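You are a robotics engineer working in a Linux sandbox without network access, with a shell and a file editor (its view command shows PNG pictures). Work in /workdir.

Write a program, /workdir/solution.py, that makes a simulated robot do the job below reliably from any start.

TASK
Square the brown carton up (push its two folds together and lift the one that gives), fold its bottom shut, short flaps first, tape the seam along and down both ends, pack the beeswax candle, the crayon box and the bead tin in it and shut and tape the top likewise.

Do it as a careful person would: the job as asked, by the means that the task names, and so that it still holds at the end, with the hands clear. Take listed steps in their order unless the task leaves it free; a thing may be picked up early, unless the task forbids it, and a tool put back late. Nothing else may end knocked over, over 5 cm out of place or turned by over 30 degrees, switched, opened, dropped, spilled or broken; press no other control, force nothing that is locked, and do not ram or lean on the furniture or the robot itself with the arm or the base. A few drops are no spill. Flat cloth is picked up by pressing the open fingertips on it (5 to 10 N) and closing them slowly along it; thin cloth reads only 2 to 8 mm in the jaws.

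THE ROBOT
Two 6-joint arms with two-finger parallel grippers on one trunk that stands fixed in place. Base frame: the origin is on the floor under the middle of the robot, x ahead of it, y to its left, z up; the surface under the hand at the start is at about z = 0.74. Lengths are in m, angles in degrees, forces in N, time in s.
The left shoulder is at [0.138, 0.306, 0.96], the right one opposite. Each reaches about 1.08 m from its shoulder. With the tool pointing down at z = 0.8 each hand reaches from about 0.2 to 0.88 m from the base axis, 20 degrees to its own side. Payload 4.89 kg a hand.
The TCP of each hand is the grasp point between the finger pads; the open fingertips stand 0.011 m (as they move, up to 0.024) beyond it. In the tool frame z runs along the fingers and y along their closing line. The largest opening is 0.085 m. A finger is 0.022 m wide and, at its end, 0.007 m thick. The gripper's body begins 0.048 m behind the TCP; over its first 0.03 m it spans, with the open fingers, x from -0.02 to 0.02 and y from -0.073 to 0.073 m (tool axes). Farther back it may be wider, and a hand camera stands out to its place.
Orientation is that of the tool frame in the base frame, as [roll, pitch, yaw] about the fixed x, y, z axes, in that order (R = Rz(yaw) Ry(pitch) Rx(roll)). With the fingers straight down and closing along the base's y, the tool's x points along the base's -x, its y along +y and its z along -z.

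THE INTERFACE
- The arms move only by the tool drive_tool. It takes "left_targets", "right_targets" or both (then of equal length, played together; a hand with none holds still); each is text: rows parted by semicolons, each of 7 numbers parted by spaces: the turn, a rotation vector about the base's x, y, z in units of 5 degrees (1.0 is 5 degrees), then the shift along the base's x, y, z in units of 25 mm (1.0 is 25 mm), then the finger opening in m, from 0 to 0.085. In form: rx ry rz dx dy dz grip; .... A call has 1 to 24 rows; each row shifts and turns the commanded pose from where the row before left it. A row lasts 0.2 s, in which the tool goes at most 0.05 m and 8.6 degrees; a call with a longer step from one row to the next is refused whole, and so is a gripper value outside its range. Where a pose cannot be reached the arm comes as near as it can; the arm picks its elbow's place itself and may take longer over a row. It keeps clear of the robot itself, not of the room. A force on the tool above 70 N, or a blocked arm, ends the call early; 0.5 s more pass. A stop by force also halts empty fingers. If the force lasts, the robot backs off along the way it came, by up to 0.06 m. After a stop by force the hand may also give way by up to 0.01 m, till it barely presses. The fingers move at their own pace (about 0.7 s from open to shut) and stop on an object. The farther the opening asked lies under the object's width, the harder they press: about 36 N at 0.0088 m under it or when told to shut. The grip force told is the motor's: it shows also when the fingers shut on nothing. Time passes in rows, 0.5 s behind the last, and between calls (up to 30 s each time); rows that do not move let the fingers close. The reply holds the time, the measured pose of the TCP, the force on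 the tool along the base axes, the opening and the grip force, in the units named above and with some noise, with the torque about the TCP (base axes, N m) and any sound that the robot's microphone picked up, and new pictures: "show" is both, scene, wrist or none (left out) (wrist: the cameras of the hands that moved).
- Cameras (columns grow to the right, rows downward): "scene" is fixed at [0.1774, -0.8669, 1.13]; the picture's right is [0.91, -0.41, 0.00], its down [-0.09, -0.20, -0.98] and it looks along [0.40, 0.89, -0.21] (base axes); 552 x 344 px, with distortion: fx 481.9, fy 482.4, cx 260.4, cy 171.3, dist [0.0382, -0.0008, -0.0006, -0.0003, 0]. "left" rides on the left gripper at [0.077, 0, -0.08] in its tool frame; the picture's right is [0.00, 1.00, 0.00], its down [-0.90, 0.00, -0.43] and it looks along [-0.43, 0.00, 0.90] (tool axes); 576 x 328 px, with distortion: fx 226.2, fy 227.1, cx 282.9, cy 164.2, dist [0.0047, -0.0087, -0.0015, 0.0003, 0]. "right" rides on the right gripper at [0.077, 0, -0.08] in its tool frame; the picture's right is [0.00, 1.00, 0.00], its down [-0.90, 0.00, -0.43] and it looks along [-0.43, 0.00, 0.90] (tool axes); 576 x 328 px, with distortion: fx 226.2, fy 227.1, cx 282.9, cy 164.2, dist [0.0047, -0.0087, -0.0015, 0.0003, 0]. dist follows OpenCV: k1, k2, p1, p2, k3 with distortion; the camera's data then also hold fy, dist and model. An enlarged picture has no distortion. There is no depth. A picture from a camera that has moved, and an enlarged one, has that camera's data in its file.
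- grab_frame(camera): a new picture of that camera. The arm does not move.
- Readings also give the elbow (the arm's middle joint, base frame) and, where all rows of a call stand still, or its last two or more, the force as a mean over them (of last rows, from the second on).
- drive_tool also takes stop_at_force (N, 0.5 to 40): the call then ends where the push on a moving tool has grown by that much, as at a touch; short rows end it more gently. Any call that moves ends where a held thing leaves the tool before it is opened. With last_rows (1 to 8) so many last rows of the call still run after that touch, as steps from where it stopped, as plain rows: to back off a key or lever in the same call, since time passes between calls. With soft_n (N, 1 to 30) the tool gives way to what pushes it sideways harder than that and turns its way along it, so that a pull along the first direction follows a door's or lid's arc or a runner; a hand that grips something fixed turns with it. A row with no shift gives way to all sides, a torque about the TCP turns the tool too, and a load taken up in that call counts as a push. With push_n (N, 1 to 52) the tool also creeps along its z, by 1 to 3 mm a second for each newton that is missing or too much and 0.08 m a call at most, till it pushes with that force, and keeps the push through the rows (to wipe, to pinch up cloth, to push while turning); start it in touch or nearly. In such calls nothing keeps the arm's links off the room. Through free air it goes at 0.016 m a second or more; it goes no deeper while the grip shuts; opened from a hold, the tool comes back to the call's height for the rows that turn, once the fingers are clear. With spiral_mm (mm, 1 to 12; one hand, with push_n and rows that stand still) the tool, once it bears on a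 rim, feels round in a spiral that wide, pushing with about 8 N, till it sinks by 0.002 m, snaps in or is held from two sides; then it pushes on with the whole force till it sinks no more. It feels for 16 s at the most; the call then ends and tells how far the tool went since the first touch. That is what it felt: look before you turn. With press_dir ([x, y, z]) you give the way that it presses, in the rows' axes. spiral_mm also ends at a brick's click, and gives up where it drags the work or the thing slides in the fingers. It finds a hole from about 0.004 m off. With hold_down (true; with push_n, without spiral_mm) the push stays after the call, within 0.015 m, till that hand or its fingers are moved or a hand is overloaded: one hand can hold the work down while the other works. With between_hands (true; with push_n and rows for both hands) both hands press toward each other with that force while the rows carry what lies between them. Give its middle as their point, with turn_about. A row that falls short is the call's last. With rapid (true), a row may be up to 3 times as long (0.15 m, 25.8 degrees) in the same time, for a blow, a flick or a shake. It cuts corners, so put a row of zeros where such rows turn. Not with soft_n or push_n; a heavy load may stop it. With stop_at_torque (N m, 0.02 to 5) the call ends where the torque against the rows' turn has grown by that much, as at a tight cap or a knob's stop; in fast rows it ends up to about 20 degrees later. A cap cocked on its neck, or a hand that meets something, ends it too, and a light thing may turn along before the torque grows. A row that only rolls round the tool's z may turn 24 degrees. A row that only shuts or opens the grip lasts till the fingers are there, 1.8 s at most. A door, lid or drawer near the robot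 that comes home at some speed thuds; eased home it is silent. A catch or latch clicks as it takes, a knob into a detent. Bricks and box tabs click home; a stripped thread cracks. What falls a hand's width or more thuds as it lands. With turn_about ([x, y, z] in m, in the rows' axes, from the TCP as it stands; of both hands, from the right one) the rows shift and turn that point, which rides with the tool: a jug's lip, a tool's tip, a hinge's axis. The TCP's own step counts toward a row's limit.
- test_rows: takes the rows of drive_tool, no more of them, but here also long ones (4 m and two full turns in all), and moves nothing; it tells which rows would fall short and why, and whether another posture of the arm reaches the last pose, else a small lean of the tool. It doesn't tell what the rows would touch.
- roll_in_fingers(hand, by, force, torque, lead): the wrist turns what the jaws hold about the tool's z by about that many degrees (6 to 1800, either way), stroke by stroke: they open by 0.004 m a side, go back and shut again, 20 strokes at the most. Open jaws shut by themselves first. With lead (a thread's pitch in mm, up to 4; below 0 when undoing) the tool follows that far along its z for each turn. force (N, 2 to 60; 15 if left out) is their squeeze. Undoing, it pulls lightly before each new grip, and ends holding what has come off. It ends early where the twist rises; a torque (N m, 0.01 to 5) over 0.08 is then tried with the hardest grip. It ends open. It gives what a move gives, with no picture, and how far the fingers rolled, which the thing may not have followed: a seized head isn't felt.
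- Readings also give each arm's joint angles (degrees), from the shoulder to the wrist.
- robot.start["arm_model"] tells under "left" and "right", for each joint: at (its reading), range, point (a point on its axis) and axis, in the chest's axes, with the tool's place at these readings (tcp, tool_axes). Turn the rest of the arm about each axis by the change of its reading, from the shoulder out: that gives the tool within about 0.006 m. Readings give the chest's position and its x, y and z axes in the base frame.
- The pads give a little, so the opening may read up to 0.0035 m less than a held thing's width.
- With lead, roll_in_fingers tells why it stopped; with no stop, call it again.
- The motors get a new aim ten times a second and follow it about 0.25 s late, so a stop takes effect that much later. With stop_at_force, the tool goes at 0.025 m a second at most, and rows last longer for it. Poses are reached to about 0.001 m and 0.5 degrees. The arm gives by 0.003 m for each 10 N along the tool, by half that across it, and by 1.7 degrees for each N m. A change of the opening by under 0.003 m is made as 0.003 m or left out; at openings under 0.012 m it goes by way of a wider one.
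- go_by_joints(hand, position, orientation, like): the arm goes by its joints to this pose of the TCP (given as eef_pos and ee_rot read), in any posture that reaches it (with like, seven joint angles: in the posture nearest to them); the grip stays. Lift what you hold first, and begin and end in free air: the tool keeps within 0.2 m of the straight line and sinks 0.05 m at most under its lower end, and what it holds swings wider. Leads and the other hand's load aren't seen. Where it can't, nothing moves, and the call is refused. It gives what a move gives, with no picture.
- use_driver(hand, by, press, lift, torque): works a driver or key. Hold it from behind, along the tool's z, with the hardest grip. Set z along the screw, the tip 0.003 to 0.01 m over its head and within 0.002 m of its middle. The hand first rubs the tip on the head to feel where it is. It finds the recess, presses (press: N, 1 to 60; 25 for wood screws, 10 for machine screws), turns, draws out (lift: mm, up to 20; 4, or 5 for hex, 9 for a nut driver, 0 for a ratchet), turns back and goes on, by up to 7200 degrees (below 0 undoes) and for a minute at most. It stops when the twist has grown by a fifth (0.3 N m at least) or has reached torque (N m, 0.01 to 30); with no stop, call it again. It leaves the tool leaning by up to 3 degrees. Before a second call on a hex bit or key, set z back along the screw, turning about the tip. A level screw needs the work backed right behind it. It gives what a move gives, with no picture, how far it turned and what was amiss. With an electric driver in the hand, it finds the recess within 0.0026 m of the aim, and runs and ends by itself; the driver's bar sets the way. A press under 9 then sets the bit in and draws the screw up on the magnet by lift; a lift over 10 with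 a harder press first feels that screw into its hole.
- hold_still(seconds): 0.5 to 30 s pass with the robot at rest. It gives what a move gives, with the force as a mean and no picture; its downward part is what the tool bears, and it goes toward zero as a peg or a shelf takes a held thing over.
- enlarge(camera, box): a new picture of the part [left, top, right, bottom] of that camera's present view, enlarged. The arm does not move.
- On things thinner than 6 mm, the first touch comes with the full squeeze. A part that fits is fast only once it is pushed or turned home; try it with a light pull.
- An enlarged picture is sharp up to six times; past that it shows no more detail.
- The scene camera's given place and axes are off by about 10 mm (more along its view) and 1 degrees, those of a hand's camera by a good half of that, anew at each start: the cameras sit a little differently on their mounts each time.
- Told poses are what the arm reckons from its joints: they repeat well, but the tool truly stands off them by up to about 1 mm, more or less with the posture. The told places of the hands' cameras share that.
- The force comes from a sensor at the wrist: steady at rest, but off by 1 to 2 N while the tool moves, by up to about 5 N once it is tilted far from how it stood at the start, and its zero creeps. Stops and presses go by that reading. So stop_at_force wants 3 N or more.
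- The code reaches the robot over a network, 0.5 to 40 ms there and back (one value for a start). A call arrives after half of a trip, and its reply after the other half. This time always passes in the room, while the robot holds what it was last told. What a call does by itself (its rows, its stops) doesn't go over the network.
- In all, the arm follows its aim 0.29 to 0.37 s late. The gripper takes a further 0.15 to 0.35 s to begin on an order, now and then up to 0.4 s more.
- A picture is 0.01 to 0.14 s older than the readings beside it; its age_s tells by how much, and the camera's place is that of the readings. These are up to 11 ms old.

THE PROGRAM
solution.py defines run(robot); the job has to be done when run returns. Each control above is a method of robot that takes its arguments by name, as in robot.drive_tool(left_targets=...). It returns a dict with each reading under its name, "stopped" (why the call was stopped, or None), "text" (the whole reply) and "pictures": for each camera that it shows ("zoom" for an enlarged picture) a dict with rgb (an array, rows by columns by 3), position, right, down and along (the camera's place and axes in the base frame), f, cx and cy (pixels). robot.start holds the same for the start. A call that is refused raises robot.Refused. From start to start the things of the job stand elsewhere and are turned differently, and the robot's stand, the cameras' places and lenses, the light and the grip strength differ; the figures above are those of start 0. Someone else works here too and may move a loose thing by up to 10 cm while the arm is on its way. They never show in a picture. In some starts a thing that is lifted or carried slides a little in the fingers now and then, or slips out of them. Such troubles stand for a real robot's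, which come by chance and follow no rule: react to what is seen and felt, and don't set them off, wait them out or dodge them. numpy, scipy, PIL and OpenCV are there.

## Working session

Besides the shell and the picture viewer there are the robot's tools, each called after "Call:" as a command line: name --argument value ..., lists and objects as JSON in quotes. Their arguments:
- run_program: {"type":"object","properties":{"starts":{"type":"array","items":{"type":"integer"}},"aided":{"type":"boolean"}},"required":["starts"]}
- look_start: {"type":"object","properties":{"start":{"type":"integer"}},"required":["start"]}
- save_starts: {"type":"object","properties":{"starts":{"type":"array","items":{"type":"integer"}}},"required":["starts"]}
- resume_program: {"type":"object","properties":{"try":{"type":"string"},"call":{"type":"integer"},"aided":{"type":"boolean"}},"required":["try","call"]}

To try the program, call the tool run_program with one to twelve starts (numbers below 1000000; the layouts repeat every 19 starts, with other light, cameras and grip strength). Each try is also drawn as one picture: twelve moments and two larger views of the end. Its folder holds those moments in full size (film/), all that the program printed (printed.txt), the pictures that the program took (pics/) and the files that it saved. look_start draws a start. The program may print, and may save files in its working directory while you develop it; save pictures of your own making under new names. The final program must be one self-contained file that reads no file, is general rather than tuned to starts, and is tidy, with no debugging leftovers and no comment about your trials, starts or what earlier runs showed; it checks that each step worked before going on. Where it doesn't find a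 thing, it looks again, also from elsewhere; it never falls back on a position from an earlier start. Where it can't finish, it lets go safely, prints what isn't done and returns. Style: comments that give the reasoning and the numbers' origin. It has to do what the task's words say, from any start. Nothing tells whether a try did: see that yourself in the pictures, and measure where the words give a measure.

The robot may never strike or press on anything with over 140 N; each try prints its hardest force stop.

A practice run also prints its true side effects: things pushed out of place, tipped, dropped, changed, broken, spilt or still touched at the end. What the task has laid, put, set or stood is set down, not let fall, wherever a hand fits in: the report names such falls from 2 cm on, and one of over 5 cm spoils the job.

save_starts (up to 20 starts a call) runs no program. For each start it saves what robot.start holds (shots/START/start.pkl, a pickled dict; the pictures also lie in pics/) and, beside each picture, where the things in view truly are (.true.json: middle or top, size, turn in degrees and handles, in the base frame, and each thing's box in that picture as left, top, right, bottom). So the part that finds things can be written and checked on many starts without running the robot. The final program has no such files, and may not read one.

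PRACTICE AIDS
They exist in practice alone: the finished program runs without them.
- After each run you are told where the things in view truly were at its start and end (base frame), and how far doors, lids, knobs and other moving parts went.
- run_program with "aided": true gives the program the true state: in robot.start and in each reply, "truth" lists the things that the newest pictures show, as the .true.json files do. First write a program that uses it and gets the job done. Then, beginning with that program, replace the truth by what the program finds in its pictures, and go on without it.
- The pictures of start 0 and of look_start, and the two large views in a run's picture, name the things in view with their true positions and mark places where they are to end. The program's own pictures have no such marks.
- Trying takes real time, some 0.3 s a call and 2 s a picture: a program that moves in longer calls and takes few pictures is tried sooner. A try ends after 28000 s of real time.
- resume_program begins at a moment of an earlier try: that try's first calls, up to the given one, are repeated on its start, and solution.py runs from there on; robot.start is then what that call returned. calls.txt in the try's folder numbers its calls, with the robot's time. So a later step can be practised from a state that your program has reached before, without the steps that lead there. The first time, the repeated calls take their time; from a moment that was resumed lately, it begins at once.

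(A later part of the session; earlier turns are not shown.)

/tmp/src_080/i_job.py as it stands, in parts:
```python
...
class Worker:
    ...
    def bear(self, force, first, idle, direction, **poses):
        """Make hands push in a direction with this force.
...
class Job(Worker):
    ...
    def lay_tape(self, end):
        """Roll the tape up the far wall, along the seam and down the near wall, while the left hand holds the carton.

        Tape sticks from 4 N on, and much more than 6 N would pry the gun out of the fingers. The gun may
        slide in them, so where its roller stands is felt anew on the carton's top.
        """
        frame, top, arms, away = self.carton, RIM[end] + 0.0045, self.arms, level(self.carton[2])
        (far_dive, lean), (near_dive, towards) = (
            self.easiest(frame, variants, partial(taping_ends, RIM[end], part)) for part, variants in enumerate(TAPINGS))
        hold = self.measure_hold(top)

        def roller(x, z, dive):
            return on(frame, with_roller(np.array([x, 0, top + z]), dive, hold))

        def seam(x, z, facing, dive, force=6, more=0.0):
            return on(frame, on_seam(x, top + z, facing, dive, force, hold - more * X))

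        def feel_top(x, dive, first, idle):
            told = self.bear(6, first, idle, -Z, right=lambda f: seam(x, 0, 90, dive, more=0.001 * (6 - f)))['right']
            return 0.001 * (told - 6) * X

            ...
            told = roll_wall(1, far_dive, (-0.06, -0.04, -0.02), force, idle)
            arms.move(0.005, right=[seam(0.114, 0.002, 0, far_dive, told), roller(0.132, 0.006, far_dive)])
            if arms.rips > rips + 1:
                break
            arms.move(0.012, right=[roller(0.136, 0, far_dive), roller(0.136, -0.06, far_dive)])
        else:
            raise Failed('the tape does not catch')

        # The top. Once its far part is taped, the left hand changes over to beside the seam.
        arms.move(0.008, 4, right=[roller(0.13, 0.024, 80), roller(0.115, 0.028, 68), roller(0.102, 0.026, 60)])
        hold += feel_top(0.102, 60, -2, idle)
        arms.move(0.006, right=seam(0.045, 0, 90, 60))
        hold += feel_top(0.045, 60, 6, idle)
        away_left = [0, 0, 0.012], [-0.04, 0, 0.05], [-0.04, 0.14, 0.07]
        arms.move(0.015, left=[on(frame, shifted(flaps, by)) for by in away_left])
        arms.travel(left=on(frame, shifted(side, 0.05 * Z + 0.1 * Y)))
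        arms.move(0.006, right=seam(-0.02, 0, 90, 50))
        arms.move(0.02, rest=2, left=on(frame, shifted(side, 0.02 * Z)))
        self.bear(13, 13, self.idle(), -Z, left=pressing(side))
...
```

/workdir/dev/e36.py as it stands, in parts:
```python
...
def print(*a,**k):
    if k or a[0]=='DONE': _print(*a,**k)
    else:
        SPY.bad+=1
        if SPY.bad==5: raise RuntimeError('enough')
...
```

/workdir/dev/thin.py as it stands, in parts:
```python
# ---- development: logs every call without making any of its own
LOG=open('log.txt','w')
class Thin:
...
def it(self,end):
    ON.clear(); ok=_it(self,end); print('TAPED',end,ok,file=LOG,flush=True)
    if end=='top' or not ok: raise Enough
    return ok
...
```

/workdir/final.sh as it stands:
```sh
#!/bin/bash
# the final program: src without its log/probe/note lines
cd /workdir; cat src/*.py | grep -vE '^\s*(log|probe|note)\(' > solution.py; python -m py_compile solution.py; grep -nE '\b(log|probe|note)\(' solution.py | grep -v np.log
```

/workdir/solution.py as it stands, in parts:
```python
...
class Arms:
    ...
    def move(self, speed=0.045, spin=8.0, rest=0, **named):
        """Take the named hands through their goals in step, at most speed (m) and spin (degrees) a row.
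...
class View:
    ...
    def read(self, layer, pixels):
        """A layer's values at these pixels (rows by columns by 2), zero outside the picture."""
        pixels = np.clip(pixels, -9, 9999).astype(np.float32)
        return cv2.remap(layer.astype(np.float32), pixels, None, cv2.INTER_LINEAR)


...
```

```bash
cd /workdir && cp dev/final_079.py solution.py; f(){ sed -E 's/ +/ /g; s/\[ /[/g; s/ \[\] //; s/ g [0-9.]+//' | cut -c1-130; }; awk '/HOLD|TAPED/ || ($1>=141 && $1<=166)' runs/081_start2003/log.txt | f; echo; awk '/HOLD|TAPED/ || ($1>=272 && $1<=298)' runs/081_start2012/log.txt | f
```

```text
HOLD [-5.78288805e-02 -4.42847532e-03 4.28800243e+01] 0.1815
141 256.4 roller [110.4 -165.2 116.1] F [-0.1 -0. -3.1] T [-0.1 0.21 -0.09] w 22.0 Lz 13.4 rips 0
142 259.7 roller [137.9 3.6 122.5] F [-0.1 -0.4 -3.9] T [0.03 0.1 -0.09] w 22.0 Lz 12.8 rips 0
143 261.3 roller [127.5 2.7 123.7] F [6.8 0.9 -2.9] T [0.02 -1.06 -0.13] w 22.0 Lz 13.3 rips 0
144 262.6 roller [127.5 2.8 123.7] F [6.7 0.6 -2.8] T [0.03 -1.06 -0.13] w 22.0 Lz 13.3 rips 0
145 263.8 roller [127.7 2.4 123.1] F [5.6 -0.2 -3.1] T [0.08 -0.97 -0.16] w 22.0 Lz 13.0 rips 0
146 265.5 roller [126.7 2.1 141.9] F [6. 0.1 -4.8] T [-0.04 -0.91 -0.07] w 22.0 Lz 13.0 rips 1
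147 266.8 roller [126.7 2.1 141.9] F [5.9 0. -4.5] T [-0.06 -0.9 -0.08] w 22.0 Lz 13.2 rips 0
148 268.2 roller [126.6 1.9 162.7] F [4.8 0.3 -3.7] T [-0.16 -0.84 -0.14] w 22.0 Lz 13.3 rips 1
149 269.5 roller [126.6 2.2 162.8] F [5.1 -0.1 -3.9] T [-0.11 -0.81 -0.09] w 22.0 Lz 13.3 rips 0
150 271.8 roller [131.4 3.1 188.6] F [-0.4 0.2 -3.9] T [-0.02 0.06 -0.12] w 22.0 Lz 12.9 rips 1
151 276.4 roller [102. 2.2 208.7] F [0.2 0.4 -1.8] T [-0.25 0.4 -0.08] w 22.0 Lz 12.7 rips 0
152 278.3 roller [95.5 3.4 198. ] F [-0.1 -0. -2.6] T [-0.14 0.32 -0.1 ] w 22.0 Lz 12.9 rips 0
153 279.8 roller [97.3 3.3 194.4] F [-0.6 0.6 -1.6] T [-0.29 0.33 -0.17] w 22.0 Lz 12.9 rips 0
154 281.0 roller [99.3 3.3 190.9] F [-0.3 1. -2. ] T [-0.3 0.34 -0.16] w 22.0 Lz 12.9 rips 0
155 282.5 roller [102.6 3.2 189.4] F [-0.9 1.2 3.3] T [-0.24 0.05 -0.17] w 22.0 Lz 12.6 rips 0
156 283.7 roller [102.5 3.3 189.4] F [-0.1 0.9 1.3] T [-0.24 -0. -0.18] w 22.0 Lz 12.9 rips 0
157 286.4 roller [46.2 3. 189.2] F [0.7 0.5 0.7] T [-0.16 0.1 -0.07] w 22.0 Lz 12.7 rips 0
158 287.7 roller [46.1 3.1 189.1] F [0.6 0.6 1.6] T [-0.2 0.11 -0.07] w 22.0 Lz 12.6 rips 0
159 289.3 roller [46.4 2.9 189.2] F [0.4 0.5 -1.4] T [-0.19 0.34 -0.07] w 22.0 Lz -0.1 rips 1 ['heard: snap, rip'] stopped in row 
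160 290.3 roller [46.5 3. 189.3] F [0.5 0.6 -1.8] T [-0.25 0.4 -0.07] w 22.0 Lz 0.1 rips 0
161 293.6 roller [46.6 3. 189.3] F [0.3 0.5 -2.1] T [-0.18 0.37 -0.07] w 22.0 Lz 0.1 rips 0
162 297.0 roller [46.7 3. 189.4] F [-0.3 0.2 -2.2] T [-0.19 0.34 -0.14] w 22.0 Lz 0.7 rips 0
163 301.0 roller [-15.2 0.7 190. ] F [0.3 0.6 6.2] T [-0.32 -0.48 -0.23] w 22.0 Lz 1.3 rips 2
164 303.3 roller [-15.5 0.7 189.9] F [-0.6 0.7 7.8] T [-0.36 -0.41 -0.23] w 22.0 Lz 1.9 rips 0
165 306.0 roller [-15.7 0.9 189.8] F [0.1 0.6 6.2] T [-0.27 -0.49 -0.21] w 22.0 Lz 10.8 rips 0
166 307.2 roller [-15.8 0.9 189.7] F [0.2 0.6 6.3] T [-0.33 -0.48 -0.23] w 22.0 Lz 14.2 rips 0
TAPED bottom False

HOLD [-5.63222580e-02 -2.92515681e-03 4.41449040e+01] 0.1815
TAPED bottom True
HOLD [-5.51895971e-02 -2.75680317e-03 4.34316462e+01] 0.1075
272 510.8 roller [110.8 -163.9 45.4] F [-1.5 0.5 -4.6] T [-0.04 0.05 -0.28] w 22.1 Lz 11.9 rips 0
273 514.1 roller [137.5 -0.5 48.5] F [-1.8 0.2 -5. ] T [0.04 -0.08 -0.29] w 22.1 Lz 11.5 rips 0
274 515.9 roller [125. -0. 49.6] F [4.5 0.8 -4.8] T [0.09 -1.1 -0.12] w 22.1 Lz 11.5 rips 1
275 517.2 roller [124.9 -0. 49.6] F [4.3 0.6 -4.8] T [0.09 -1.1 -0.14] w 22.1 Lz 11.5 rips 0
276 518.7 roller [124.9 -0.3 69.3] F [3.5 0.5 -5.7] T [0.04 -0.92 -0.14] w 22.1 Lz 11.6 rips 1 ['heard: snap, rip'] 
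277 520.0 roller [124.9 -0.3 69.4] F [3.4 0.4 -5.7] T [0.06 -0.92 -0.15] w 22.1 Lz 11.3 rips 0
278 521.8 roller [124.4 -0.3 88.9] F [3.2 0.2 -5.4] T [0.06 -1.16 -0.23] w 22.1 Lz 11.5 rips 1
279 523.1 roller [124.3 -0.3 89. ] F [3.1 0.2 -5.4] T [0.07 -1.19 -0.25] w 22.1 Lz 12.4 rips 0
280 525.6 roller [1.310e+02 1.000e-01 1.143e+02] F [-1.5 0.7 -5.3] T [0.04 -0.07 -0.25] w 22.1 Lz 12.3 rips 1
281 530.5 roller [101.7 -0.2 134.8] F [-2.6 0.9 -4.2] T [-0.11 0.01 -0.4 ] w 22.1 Lz 12.3 rips 0
282 532.4 roller [94.9 0.2 123.6] F [-2.2 0.9 -3.9] T [-0.14 0.06 -0.35] w 22.1 Lz 12.1 rips 0
283 533.9 roller [97.9 0.3 120.3] F [-2.3 1.3 -4. ] T [-0.16 0.06 -0.39] w 22.1 Lz 12.1 rips 0
284 535.4 roller [100.7 0.7 117. ] F [-3.2 1.3 -1.4] T [-0.06 -0.19 -0.45] w 22.1 Lz 12.3 rips 0
285 536.7 roller [103.8 0.2 116.9] F [-3.1 0.4 3.1] T [-0.06 -0.29 -0.35] w 22.1 Lz 11.9 rips 0
286 538.0 roller [103.7 0.2 116.9] F [-2.3 0.7 2.3] T [0.02 -0.38 -0.33] w 22.1 Lz 11.8 rips 0
287 539.4 roller [103.4 0. 116.9] F [-1.4 0.7 0.2] T [-0.01 -0.33 -0.3 ] w 22.1 Lz 12.2 rips 0
288 542.1 roller [46.3 0.3 116.8] F [-1.3 1.9 -0.4] T [-0.15 -0.25 -0.37] w 22.1 Lz 11.8 rips 1
289 543.4 roller [4.610e+01 1.000e-01 1.168e+02] F [-1.4 1.5 -0.3] T [-0.14 -0.24 -0.36] w 22.1 Lz 12.1 rips 0
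290 544.7 roller [46.3 0.2 116.8] F [-2.2 1.7 1.8] T [-0.09 -0.29 -0.36] w 22.1 Lz 11.9 rips 0
291 546.4 roller [46.8 0.3 116.8] F [-2. 1.2 -2. ] T [-0.16 -0.08 -0.39] w 22.1 Lz -0.9 rips 0stopped in row 4 (left hand): the he
292 547.4 roller [46.6 0.7 116.9] F [-2. 1.2 -3.4] T [-0.13 -0.02 -0.39] w 22.1 Lz -1.0 rips 0
293 550.8 roller [46.4 1. 117. ] F [-2.5 1.3 -3.6] T [-0.09 -0.04 -0.43] w 22.1 Lz -0.7 rips 0
294 554.1 roller [46.6 1. 117. ] F [-2. 0.9 -3.4] T [-0.02 -0.01 -0.33] w 22.1 Lz -1.4 rips 0
295 558.2 roller [-17.3 0.5 116.9] F [-1.2 0.8 4.3] T [-0.18 -0.89 -0.43] w 22.1 Lz -1.4 rips 2
296 560.5 roller [-17.6 0.5 117. ] F [-1.7 1.1 4. ] T [-0.15 -0.88 -0.44] w 22.1 Lz -1.0 rips 0
297 563.2 roller [-18. 0.5 117.3] F [-1.6 1.1 3.6] T [-0.1 -0.85 -0.4 ] w 22.1 Lz 13.0 rips 0
298 565.4 roller [-27.9 0.3 117.1] F [-1.2 1.1 3.8] T [-0.17 -0.82 -0.43] w 22.1 Lz 12.9 rips 1
TAPED top True
```

```bash
cd /workdir && python - <<'E'
f='src/i_job.py'; s=open(f).read()
old="""        # The top. Once its far part is taped, the left hand changes over to beside the seam.
        arms.move(0.008, 4, right=[roller(0.13, 0.024, 80), roller(0.115, 0.028, 68), roller(0.102, 0.026, 60)])
"""
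new="""        # The top. Tilting the gun shifts the force's zero by up to 2 N, so that is read anew just over the card.
        # Once the far part is taped, the left hand changes over to beside the seam.
        arms.move(0.008, 4, rest=2, right=[roller(0.13, 0.024, 80), roller(0.115, 0.028, 68), roller(0.102, 0.026, 60)])
        idle = self.idle()
"""
assert s.count(old)==1; open(f,'w').write(s.replace(old,new))
E
./final.sh; diff dev/final_079.py solution.py; cp solution.py dev/final_082.py; sed "s/if end=='top' or not ok: raise Enough/raise Enough/; s/^LOG=open/np.set_printoptions(suppress=True); LOG=open/" dev/thin.py > dev/thin_b.py; cat dev/final_082.py dev/thin_b.py > solution.py; python -m py_compile solution.py
```

```text
1759,1760c1759,1762
<         # The top. Once its far part is taped, the left hand changes over to beside the seam.
<         arms.move(0.008, 4, right=[roller(0.13, 0.024, 80), roller(0.115, 0.028, 68), roller(0.102, 0.026, 60)])
---
>         # The top. Tilting the gun shifts the force's zero by up to 2 N, so that is read anew just over the card.
>         # Once the far part is taped, the left hand changes over to beside the seam.
>         arms.move(0.008, 4, rest=2, right=[roller(0.13, 0.024, 80), roller(0.115, 0.028, 68), roller(0.102, 0.026, 60)])
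>         idle = self.idle()
```

Call:
run_program --starts '[2003,7734]' --aided true

```text
start 2003: the program ran to its end; ended at 333 s after 178 calls; force stops 0; side effects: none; picture: runs/082_start2003/film.png
truly, at the start (base frame, m): brown carton middle [0.628, -0.371, 0.742], turned -134.0 degrees; beeswax candle middle [0.846, -0.241, 0.765], turned -34.0 degrees; brown carton inside top [0.596, -0.34, 0.818], turned -134.0 degrees; crayon box middle [0.895, -0.168, 0.763], turned -34.0 degrees; bead tin middle [0.944, -0.094, 0.763], turned -34.0 degrees; brown carton back wall middle [0.524, -0.478, 0.751], turned to 178.0 degrees (shut 90.0, open 0.0); brown carton back bottom flap middle [0.46, -0.416, 0.751], turned to 0.0 degrees (shut 90.0, open 0.0); brown carton right bottom flap middle [0.438, -0.444, 0.744], turned to -0.0 degrees (shut 90.0, open 0.0); brown carton back top flap middle [0.588, -0.54, 0.751], turned to 0.0 degrees (shut 90.0, open 0.0); blue tape gun middle [0.432, -0.628, 0.769], turned -48.0 degrees; brown carton front bottom flap middle [0.564, -0.309, 0.742], turned to 0.0 degrees (shut 90.0, open 0.0); brown carton left wall middle [0.653, -0.345, 0.748], turned to 2.0 degrees (shut 90.0, open 0.0); brown carton left bottom flap middle [0.592, -0.286, 0.748], turned to 0.0 degrees (shut 90.0, open 0.0); brown carton front top flap middle [0.692, -0.432, 0.742], turned to 0.0 degrees (shut 90.0, open 0.0); brown carton left top flap middle [0.714, -0.405, 0.748], turned to 0.0 degrees (shut 90.0, open 0.0); leaflet middle [0.852, -0.637, 0.873], turned -129.0 degrees
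truly, at the end (base frame, m): brown carton middle [0.657, -0.246, 0.866], turned -180.0 degrees; beeswax candle middle [0.846, -0.236, 0.765], turned -34.0 degrees; brown carton inside top [0.657, -0.323, 0.911], turned -180.0 degrees; crayon box middle [0.896, -0.163, 0.763], turned -35.0 degrees; bead tin middle [0.946, -0.091, 0.763], turned -35.0 degrees; brown carton left bottom flap middle [0.729, -0.322, 0.913], turned to 89.8 degrees (shut 90.0, open 0.0); brown carton left wall middle [0.767, -0.323, 0.866], turned to 88.3 degrees (shut 90.0, open 0.0); brown carton front bottom flap middle [0.657, -0.284, 0.917], turned to 90.1 degrees (shut 90.0, open 0.0); brown carton back bottom flap middle [0.653, -0.362, 0.917], turned to 89.7 degrees (shut 90.0, open 0.0); brown carton back wall middle [0.654, -0.4, 0.866], turned to 91.7 degrees (shut 90.0, open 0.0); brown carton left top flap middle [0.767, -0.323, 0.782], turned to 0.0 degrees (shut 90.0, open 0.0); brown carton right bottom flap middle [0.582, -0.325, 0.913], turned to 89.8 degrees (shut 90.0, open 0.0); brown carton front top flap middle [0.657, -0.247, 0.778], turned to 1.6 degrees (shut 90.0, open 0.0); brown carton right wall middle [0.543, -0.324, 0.866], turned to 88.3 degrees (shut 90.0, open 0.0); red project board middle [0.896, -0.163, 0.744], turned -35.0 degrees; leaflet middle [0.852, -0.637, 0.873], turned -129.0 degrees
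truly, parts that move: brown carton back wall turns from 90 (shut) to 0 (open) degrees: 178 at the start, 45 to 178 on the way, 91.7 at the end; brown carton back bottom flap turns from 90 (shut) to 0 (open) degrees: 0 at the start, 0 to 90 on the way, 89.7 at the end; brown carton right bottom flap turns from 90 (shut) to 0 (open) degrees: -0 at the start, -0 to 95 on the way, 89.8 at the end; brown carton back top flap turns from 90 (shut) to 0 (open) degrees: 0 at the start, 0 to 1.4 on the way, 0.7 at the end; brown carton front bottom flap turns from 90 (shut) to 0 (open) degrees: 0 at the start, -1 to 90.1 on the way, 90.1 at the end; brown carton left wall turns from 90 (shut) to 0 (open) degrees: 2 at the start, 2 to 135.1 on the way, 88.3 at the end; brown carton left bottom flap turns from 90 (shut) to 0 (open) degrees: 0 at the start, 0 to 95.4 on the way, 89.8 at the end; brown carton front top flap turns from 90 (shut) to 0 (open) degrees: 0 at the start, -0.2 to 2.5 on the way, 1.6 at the end

start 7734: the program ran to its end; ended at 264 s after 143 calls; force stops 0; side effects: none; picture: runs/082_start7734/film.png
truly, at the start (base frame, m): brown carton middle [0.643, 0.218, 0.742], turned -104.0 degrees; beeswax candle middle [0.634, 0.462, 0.765], turned -80.0 degrees; brown carton inside top [0.6, 0.229, 0.818], turned -104.0 degrees; crayon box middle [0.721, 0.477, 0.763], turned -80.0 degrees; bead tin middle [0.808, 0.492, 0.763], turned -80.0 degrees; brown carton back bottom flap middle [0.522, 0.093, 0.751], turned to 0.0 degrees (shut 90.0, open 0.0); brown carton back wall middle [0.608, 0.072, 0.751], turned to 178.0 degrees (shut 90.0, open 0.0); brown carton front bottom flap middle [0.557, 0.239, 0.742], turned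 to 0.1 degrees (shut 90.0, open 0.0); brown carton back top flap middle [0.694, 0.052, 0.751], turned to 0.0 degrees (shut 90.0, open 0.0); brown carton left bottom flap middle [0.569, 0.272, 0.748], turned to 0.0 degrees (shut 90.0, open 0.0); brown carton left wall middle [0.651, 0.252, 0.748], turned to 2.0 degrees (shut 90.0, open 0.0); red project board middle [0.721, 0.477, 0.744], turned -80.0 degrees; brown carton front top flap middle [0.729, 0.197, 0.742], turned to 0.1 degrees (shut 90.0, open 0.0); blue tape gun middle [0.645, -0.188, 0.769], turned -8.0 degrees
truly, at the end (base frame, m): brown carton middle [0.598, 0.204, 0.866], turned -176.0 degrees; beeswax candle middle [0.634, 0.462, 0.765], turned -80.0 degrees; brown carton inside top [0.603, 0.128, 0.911], turned -176.0 degrees; crayon box middle [0.721, 0.477, 0.763], turned -80.0 degrees; bead tin middle [0.808, 0.492, 0.763], turned -80.0 degrees; brown carton left bottom flap middle [0.674, 0.134, 0.913], turned to 89.8 degrees (shut 90.0, open 0.0); brown carton left wall middle [0.712, 0.135, 0.866], turned to 87.9 degrees (shut 90.0, open 0.0); brown carton front bottom flap middle [0.6, 0.166, 0.917], turned to 90.1 degrees (shut 90.0, open 0.0); brown carton back bottom flap middle [0.6, 0.089, 0.917], turned to 89.7 degrees (shut 90.0, open 0.0); brown carton left top flap middle [0.712, 0.135, 0.782], turned to 0.0 degrees (shut 90.0, open 0.0); brown carton back wall middle [0.603, 0.051, 0.866], turned to 92.1 degrees (shut 90.0, open 0.0); leaflet middle [0.974, 0.126, 0.873], turned -102.0 degrees; brown carton right bottom flap middle [0.527, 0.121, 0.913], turned to 89.8 degrees (shut 90.0, open 0.0); brown carton front top flap middle [0.598, 0.203, 0.778], turned to 1.8 degrees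 (shut 90.0, open 0.0); brown carton back top flap middle [0.603, 0.051, 0.778], turned to 0.6 degrees (shut 90.0, open 0.0); brown carton right wall middle [0.489, 0.12, 0.866], turned to 87.9 degrees (shut 90.0, open 0.0)
truly, parts that move: brown carton back bottom flap turns from 90 (shut) to 0 (open) degrees: 0 at the start, 0 to 90 on the way, 89.7 at the end; brown carton back wall turns from 90 (shut) to 0 (open) degrees: 178 at the start, 45 to 178 on the way, 92.1 at the end; brown carton front bottom flap turns from 90 (shut) to 0 (open) degrees: 0.1 at the start, 0.1 to 90.3 on the way, 90.1 at the end; brown carton back top flap turns from 90 (shut) to 0 (open) degrees: 0 at the start, 0 to 1.2 on the way, 0.6 at the end; brown carton left bottom flap turns from 90 (shut) to 0 (open) degrees: 0 at the start, 0 to 96.9 on the way, 89.8 at the end; brown carton left wall turns from 90 (shut) to 0 (open) degrees: 2 at the start, 2 to 135.1 on the way, 87.9 at the end; brown carton front top flap turns from 90 (shut) to 0 (open) degrees: 0.1 at the start, 0.1 to 2.4 on the way, 1.8 at the end; brown carton left top flap turns from 90 (shut) to 0 (open) degrees: 0 at the start, 0 to 0 on the way, 0 at the end
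```

```bash
cd /workdir && cp dev/final_082.py solution.py; for s in 2003 7734; do python - runs/082_start$s/log.txt <<'E'
import sys,re
o=[]
for l in open(sys.argv[1]):
    m=re.match(r'(\d+) \S+ roller \[(.*?)\] F \[(.*?)\].* rips (\d)',l)
    if m:
        p=list(map(float,m[2].split())); F=list(map(float,m[3].split()))
        if abs(p[1])<20 and p[0]<135 and p[0]>-140: o.append('x%.0f z%.0f Fx%.1f Fz%.1f%s'%(p[0],p[2],F[0],F[2],'*'*int(m[4])))
    elif 'TAPED' in l: o.append(l.strip())
print(' | '.join(o)); print()
E
done; python - <<'E'
import glob,json,subprocess
print([open(f).read() for f in glob.glob('/workdir/runs/082_*/printed.txt')])
E
```

```text
x127 z124 Fx8.1 Fz-2.8 | x127 z124 Fx7.7 Fz-3.1 | x128 z123 Fx6.0 Fz-3.3 | x127 z144 Fx5.6 Fz-4.3* | x127 z144 Fx5.9 Fz-4.3 | x126 z163 Fx5.4 Fz-4.2* | x126 z163 Fx5.6 Fz-4.1 | x130 z189 Fx0.4 Fz-3.6* | x100 z208 Fx-0.2 Fz-2.9 | x94 z197 Fx-0.0 Fz-1.9 | x96 z193 Fx-0.7 Fz-1.9 | x100 z190 Fx-0.5 Fz-0.6 | x104 z189 Fx-1.3 Fz5.1 | x104 z189 Fx-0.6 Fz4.8 | x103 z189 Fx-0.4 Fz2.5 | x46 z189 Fx0.9 Fz2.7** | x46 z189 Fx0.9 Fz1.8 | x46 z189 Fx-1.0 Fz5.7 | x45 z189 Fx-0.4 Fz2.3 | x46 z189 Fx0.2 Fz-1.0 | x46 z190 Fx-0.1 Fz-2.0 | x46 z189 Fx0.2 Fz-1.9 | x46 z190 Fx-0.2 Fz-1.1 | x-15 z190 Fx0.5 Fz6.8** | x-16 z190 Fx-0.0 Fz7.1 | x-16 z190 Fx0.3 Fz6.5 | x-16 z190 Fx0.3 Fz6.6 | x-26 z190 Fx0.6 Fz6.3 | x-30 z190 Fx-0.1 Fz5.0 | x-32 z190 Fx-0.2 Fz1.9* | x-32 z190 Fx-2.0 Fz4.1 | x-92 z190 Fx0.1 Fz4.8** | x-92 z190 Fx-0.6 Fz5.0 | x-94 z190 Fx0.1 Fz2.1 | x-125 z174 Fx-1.6 Fz-2.1 | x-125 z174 Fx-1.6 Fz-2.0 | x-121 z176 Fx-2.9 Fz-1.3 | x-119 z177 Fx-5.7 Fz-0.6* | x-119 z177 Fx-7.5 Fz0.7 | x-119 z161 Fx-5.6 Fz-0.4 | x-119 z161 Fx-5.4 Fz-0.5 | x-119 z161 Fx-6.5 Fz-0.1 | x-118 z144 Fx-6.8 Fz0.0* | x-118 z144 Fx-6.8 Fz0.0 | x-118 z126 Fx-6.7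 Fz-1.0* | x-118 z126 Fx-6.8 Fz-0.9 | TAPED bottom True

x124 z124 Fx5.0 Fz-4.0 | x124 z123 Fx4.6 Fz-4.0 | x124 z143 Fx3.6 Fz-5.5* | x124 z143 Fx3.6 Fz-5.2 | x124 z164 Fx3.9 Fz-5.2* | x124 z164 Fx3.8 Fz-5.0 | x130 z188 Fx-1.6 Fz-4.7* | x100 z208 Fx-0.1 Fz-5.8 | x99 z208 Fx-0.1 Fz-6.1 | x93 z197 Fx-0.8 Fz-5.7 | x96 z193 Fx-0.9 Fz-6.0 | x102 z191 Fx-1.8 Fz1.3 | x102 z191 Fx-1.0 Fz1.3 | x101 z191 Fx-0.6 Fz-1.2 | x45 z191 Fx0.1 Fz0.8** | x45 z191 Fx0.2 Fz0.6 | x46 z191 Fx-0.3 Fz-3.6 | x46 z191 Fx0.1 Fz-5.0 | x46 z191 Fx-0.7 Fz-4.9 | x46 z191 Fx-0.3 Fz-4.8 | x-19 z191 Fx0.6 Fz0.7** | x-20 z191 Fx0.5 Fz1.2 | x-20 z191 Fx0.4 Fz0.8 | x-20 z191 Fx0.0 Fz1.0 | x-29 z191 Fx0.6 Fz0.8 | x-91 z191 Fx-0.1 Fz0.0**** | x-91 z192 Fx-0.7 Fz0.7 | x-138 z173 Fx-1.1 Fz-5.7 | x-125 z174 Fx-4.0 Fz-6.7 | x-125 z174 Fx-3.8 Fz-7.0 | x-124 z174 Fx-6.0 Fz-6.4* | x-123 z160 Fx-6.3 Fz-5.0* | x-123 z160 Fx-6.2 Fz-5.2 | x-122 z142 Fx-7.1 Fz-5.5 | x-122 z142 Fx-6.3 Fz-6.1* | x-122 z124 Fx-7.7 Fz-5.5 | x-122 z124 Fx-7.8 Fz-5.6 | TAPED bottom True

['', '']
```

```bash
cd /workdir && python - <<'E'
f='src/i_job.py'; s=open(f).read()
for old,new in (("arms.move(0.008, 4, rest=2, right=[roller(0.13, 0.024, 80)","arms.move(0.008, 4, rest=4, right=[roller(0.13, 0.024, 80)"),
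 ("told = self.bear(6, first, idle, -Z, right=lambda f: seam(x, 0, 90, dive, more=0.001 * (6 - f)))['right']","told = self.bear(6.5, first, idle, -Z, right=lambda f: seam(x, 0, 90, dive, more=0.001 * (6 - f)))['right']"),
 ("and much more than 6 N would pry","and much more than 7 N would pry")):
    assert s.count(old)==1,old; s=s.replace(old,new)
open(f,'w').write(s)
E
./final.sh; diff dev/final_079.py solution.py; cp solution.py dev/final_083.py; md5sum solution.py; awk 'length>125' solution.py | wc -l; python3 -c "
print([(s,s%19) for s in range(3002,3022)])"
```

```text
1711c1711
<         Tape sticks from 4 N on, and much more than 6 N would pry the gun out of the fingers. The gun may
---
>         Tape sticks from 4 N on, and much more than 7 N would pry the gun out of the fingers. The gun may
1726c1726
<             told = self.bear(6, first, idle, -Z, right=lambda f: seam(x, 0, 90, dive, more=0.001 * (6 - f)))['right']
---
>             told = self.bear(6.5, first, idle, -Z, right=lambda f: seam(x, 0, 90, dive, more=0.001 * (6 - f)))['right']
1759,1760c1759,1762
<         # The top. Once its far part is taped, the left hand changes over to beside the seam.
<         arms.move(0.008, 4, right=[roller(0.13, 0.024, 80), roller(0.115, 0.028, 68), roller(0.102, 0.026, 60)])
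---
>         # The top. Tilting the gun shifts the force's zero by up to 2 N, so that is read anew just over the card.
>         # Once the far part is taped, the left hand changes over to beside the seam.
>         arms.move(0.008, 4, rest=4, right=[roller(0.13, 0.024, 80), roller(0.115, 0.028, 68), roller(0.102, 0.026, 60)])
>         idle = self.idle()
8082f6eaf6d3cbfd5c396c37f43647c7  solution.py
0
[(3002, 0), (3003, 1), (3004, 2), (3005, 3), (3006, 4), (3007, 5), (3008, 6), (3009, 7), (3010, 8), (3011, 9), (3012, 10), (3013, 11), (3014, 12), (3015, 13), (3016, 14), (3017, 15), (3018, 16), (3019, 17), (3020, 18), (3021, 0)]
```

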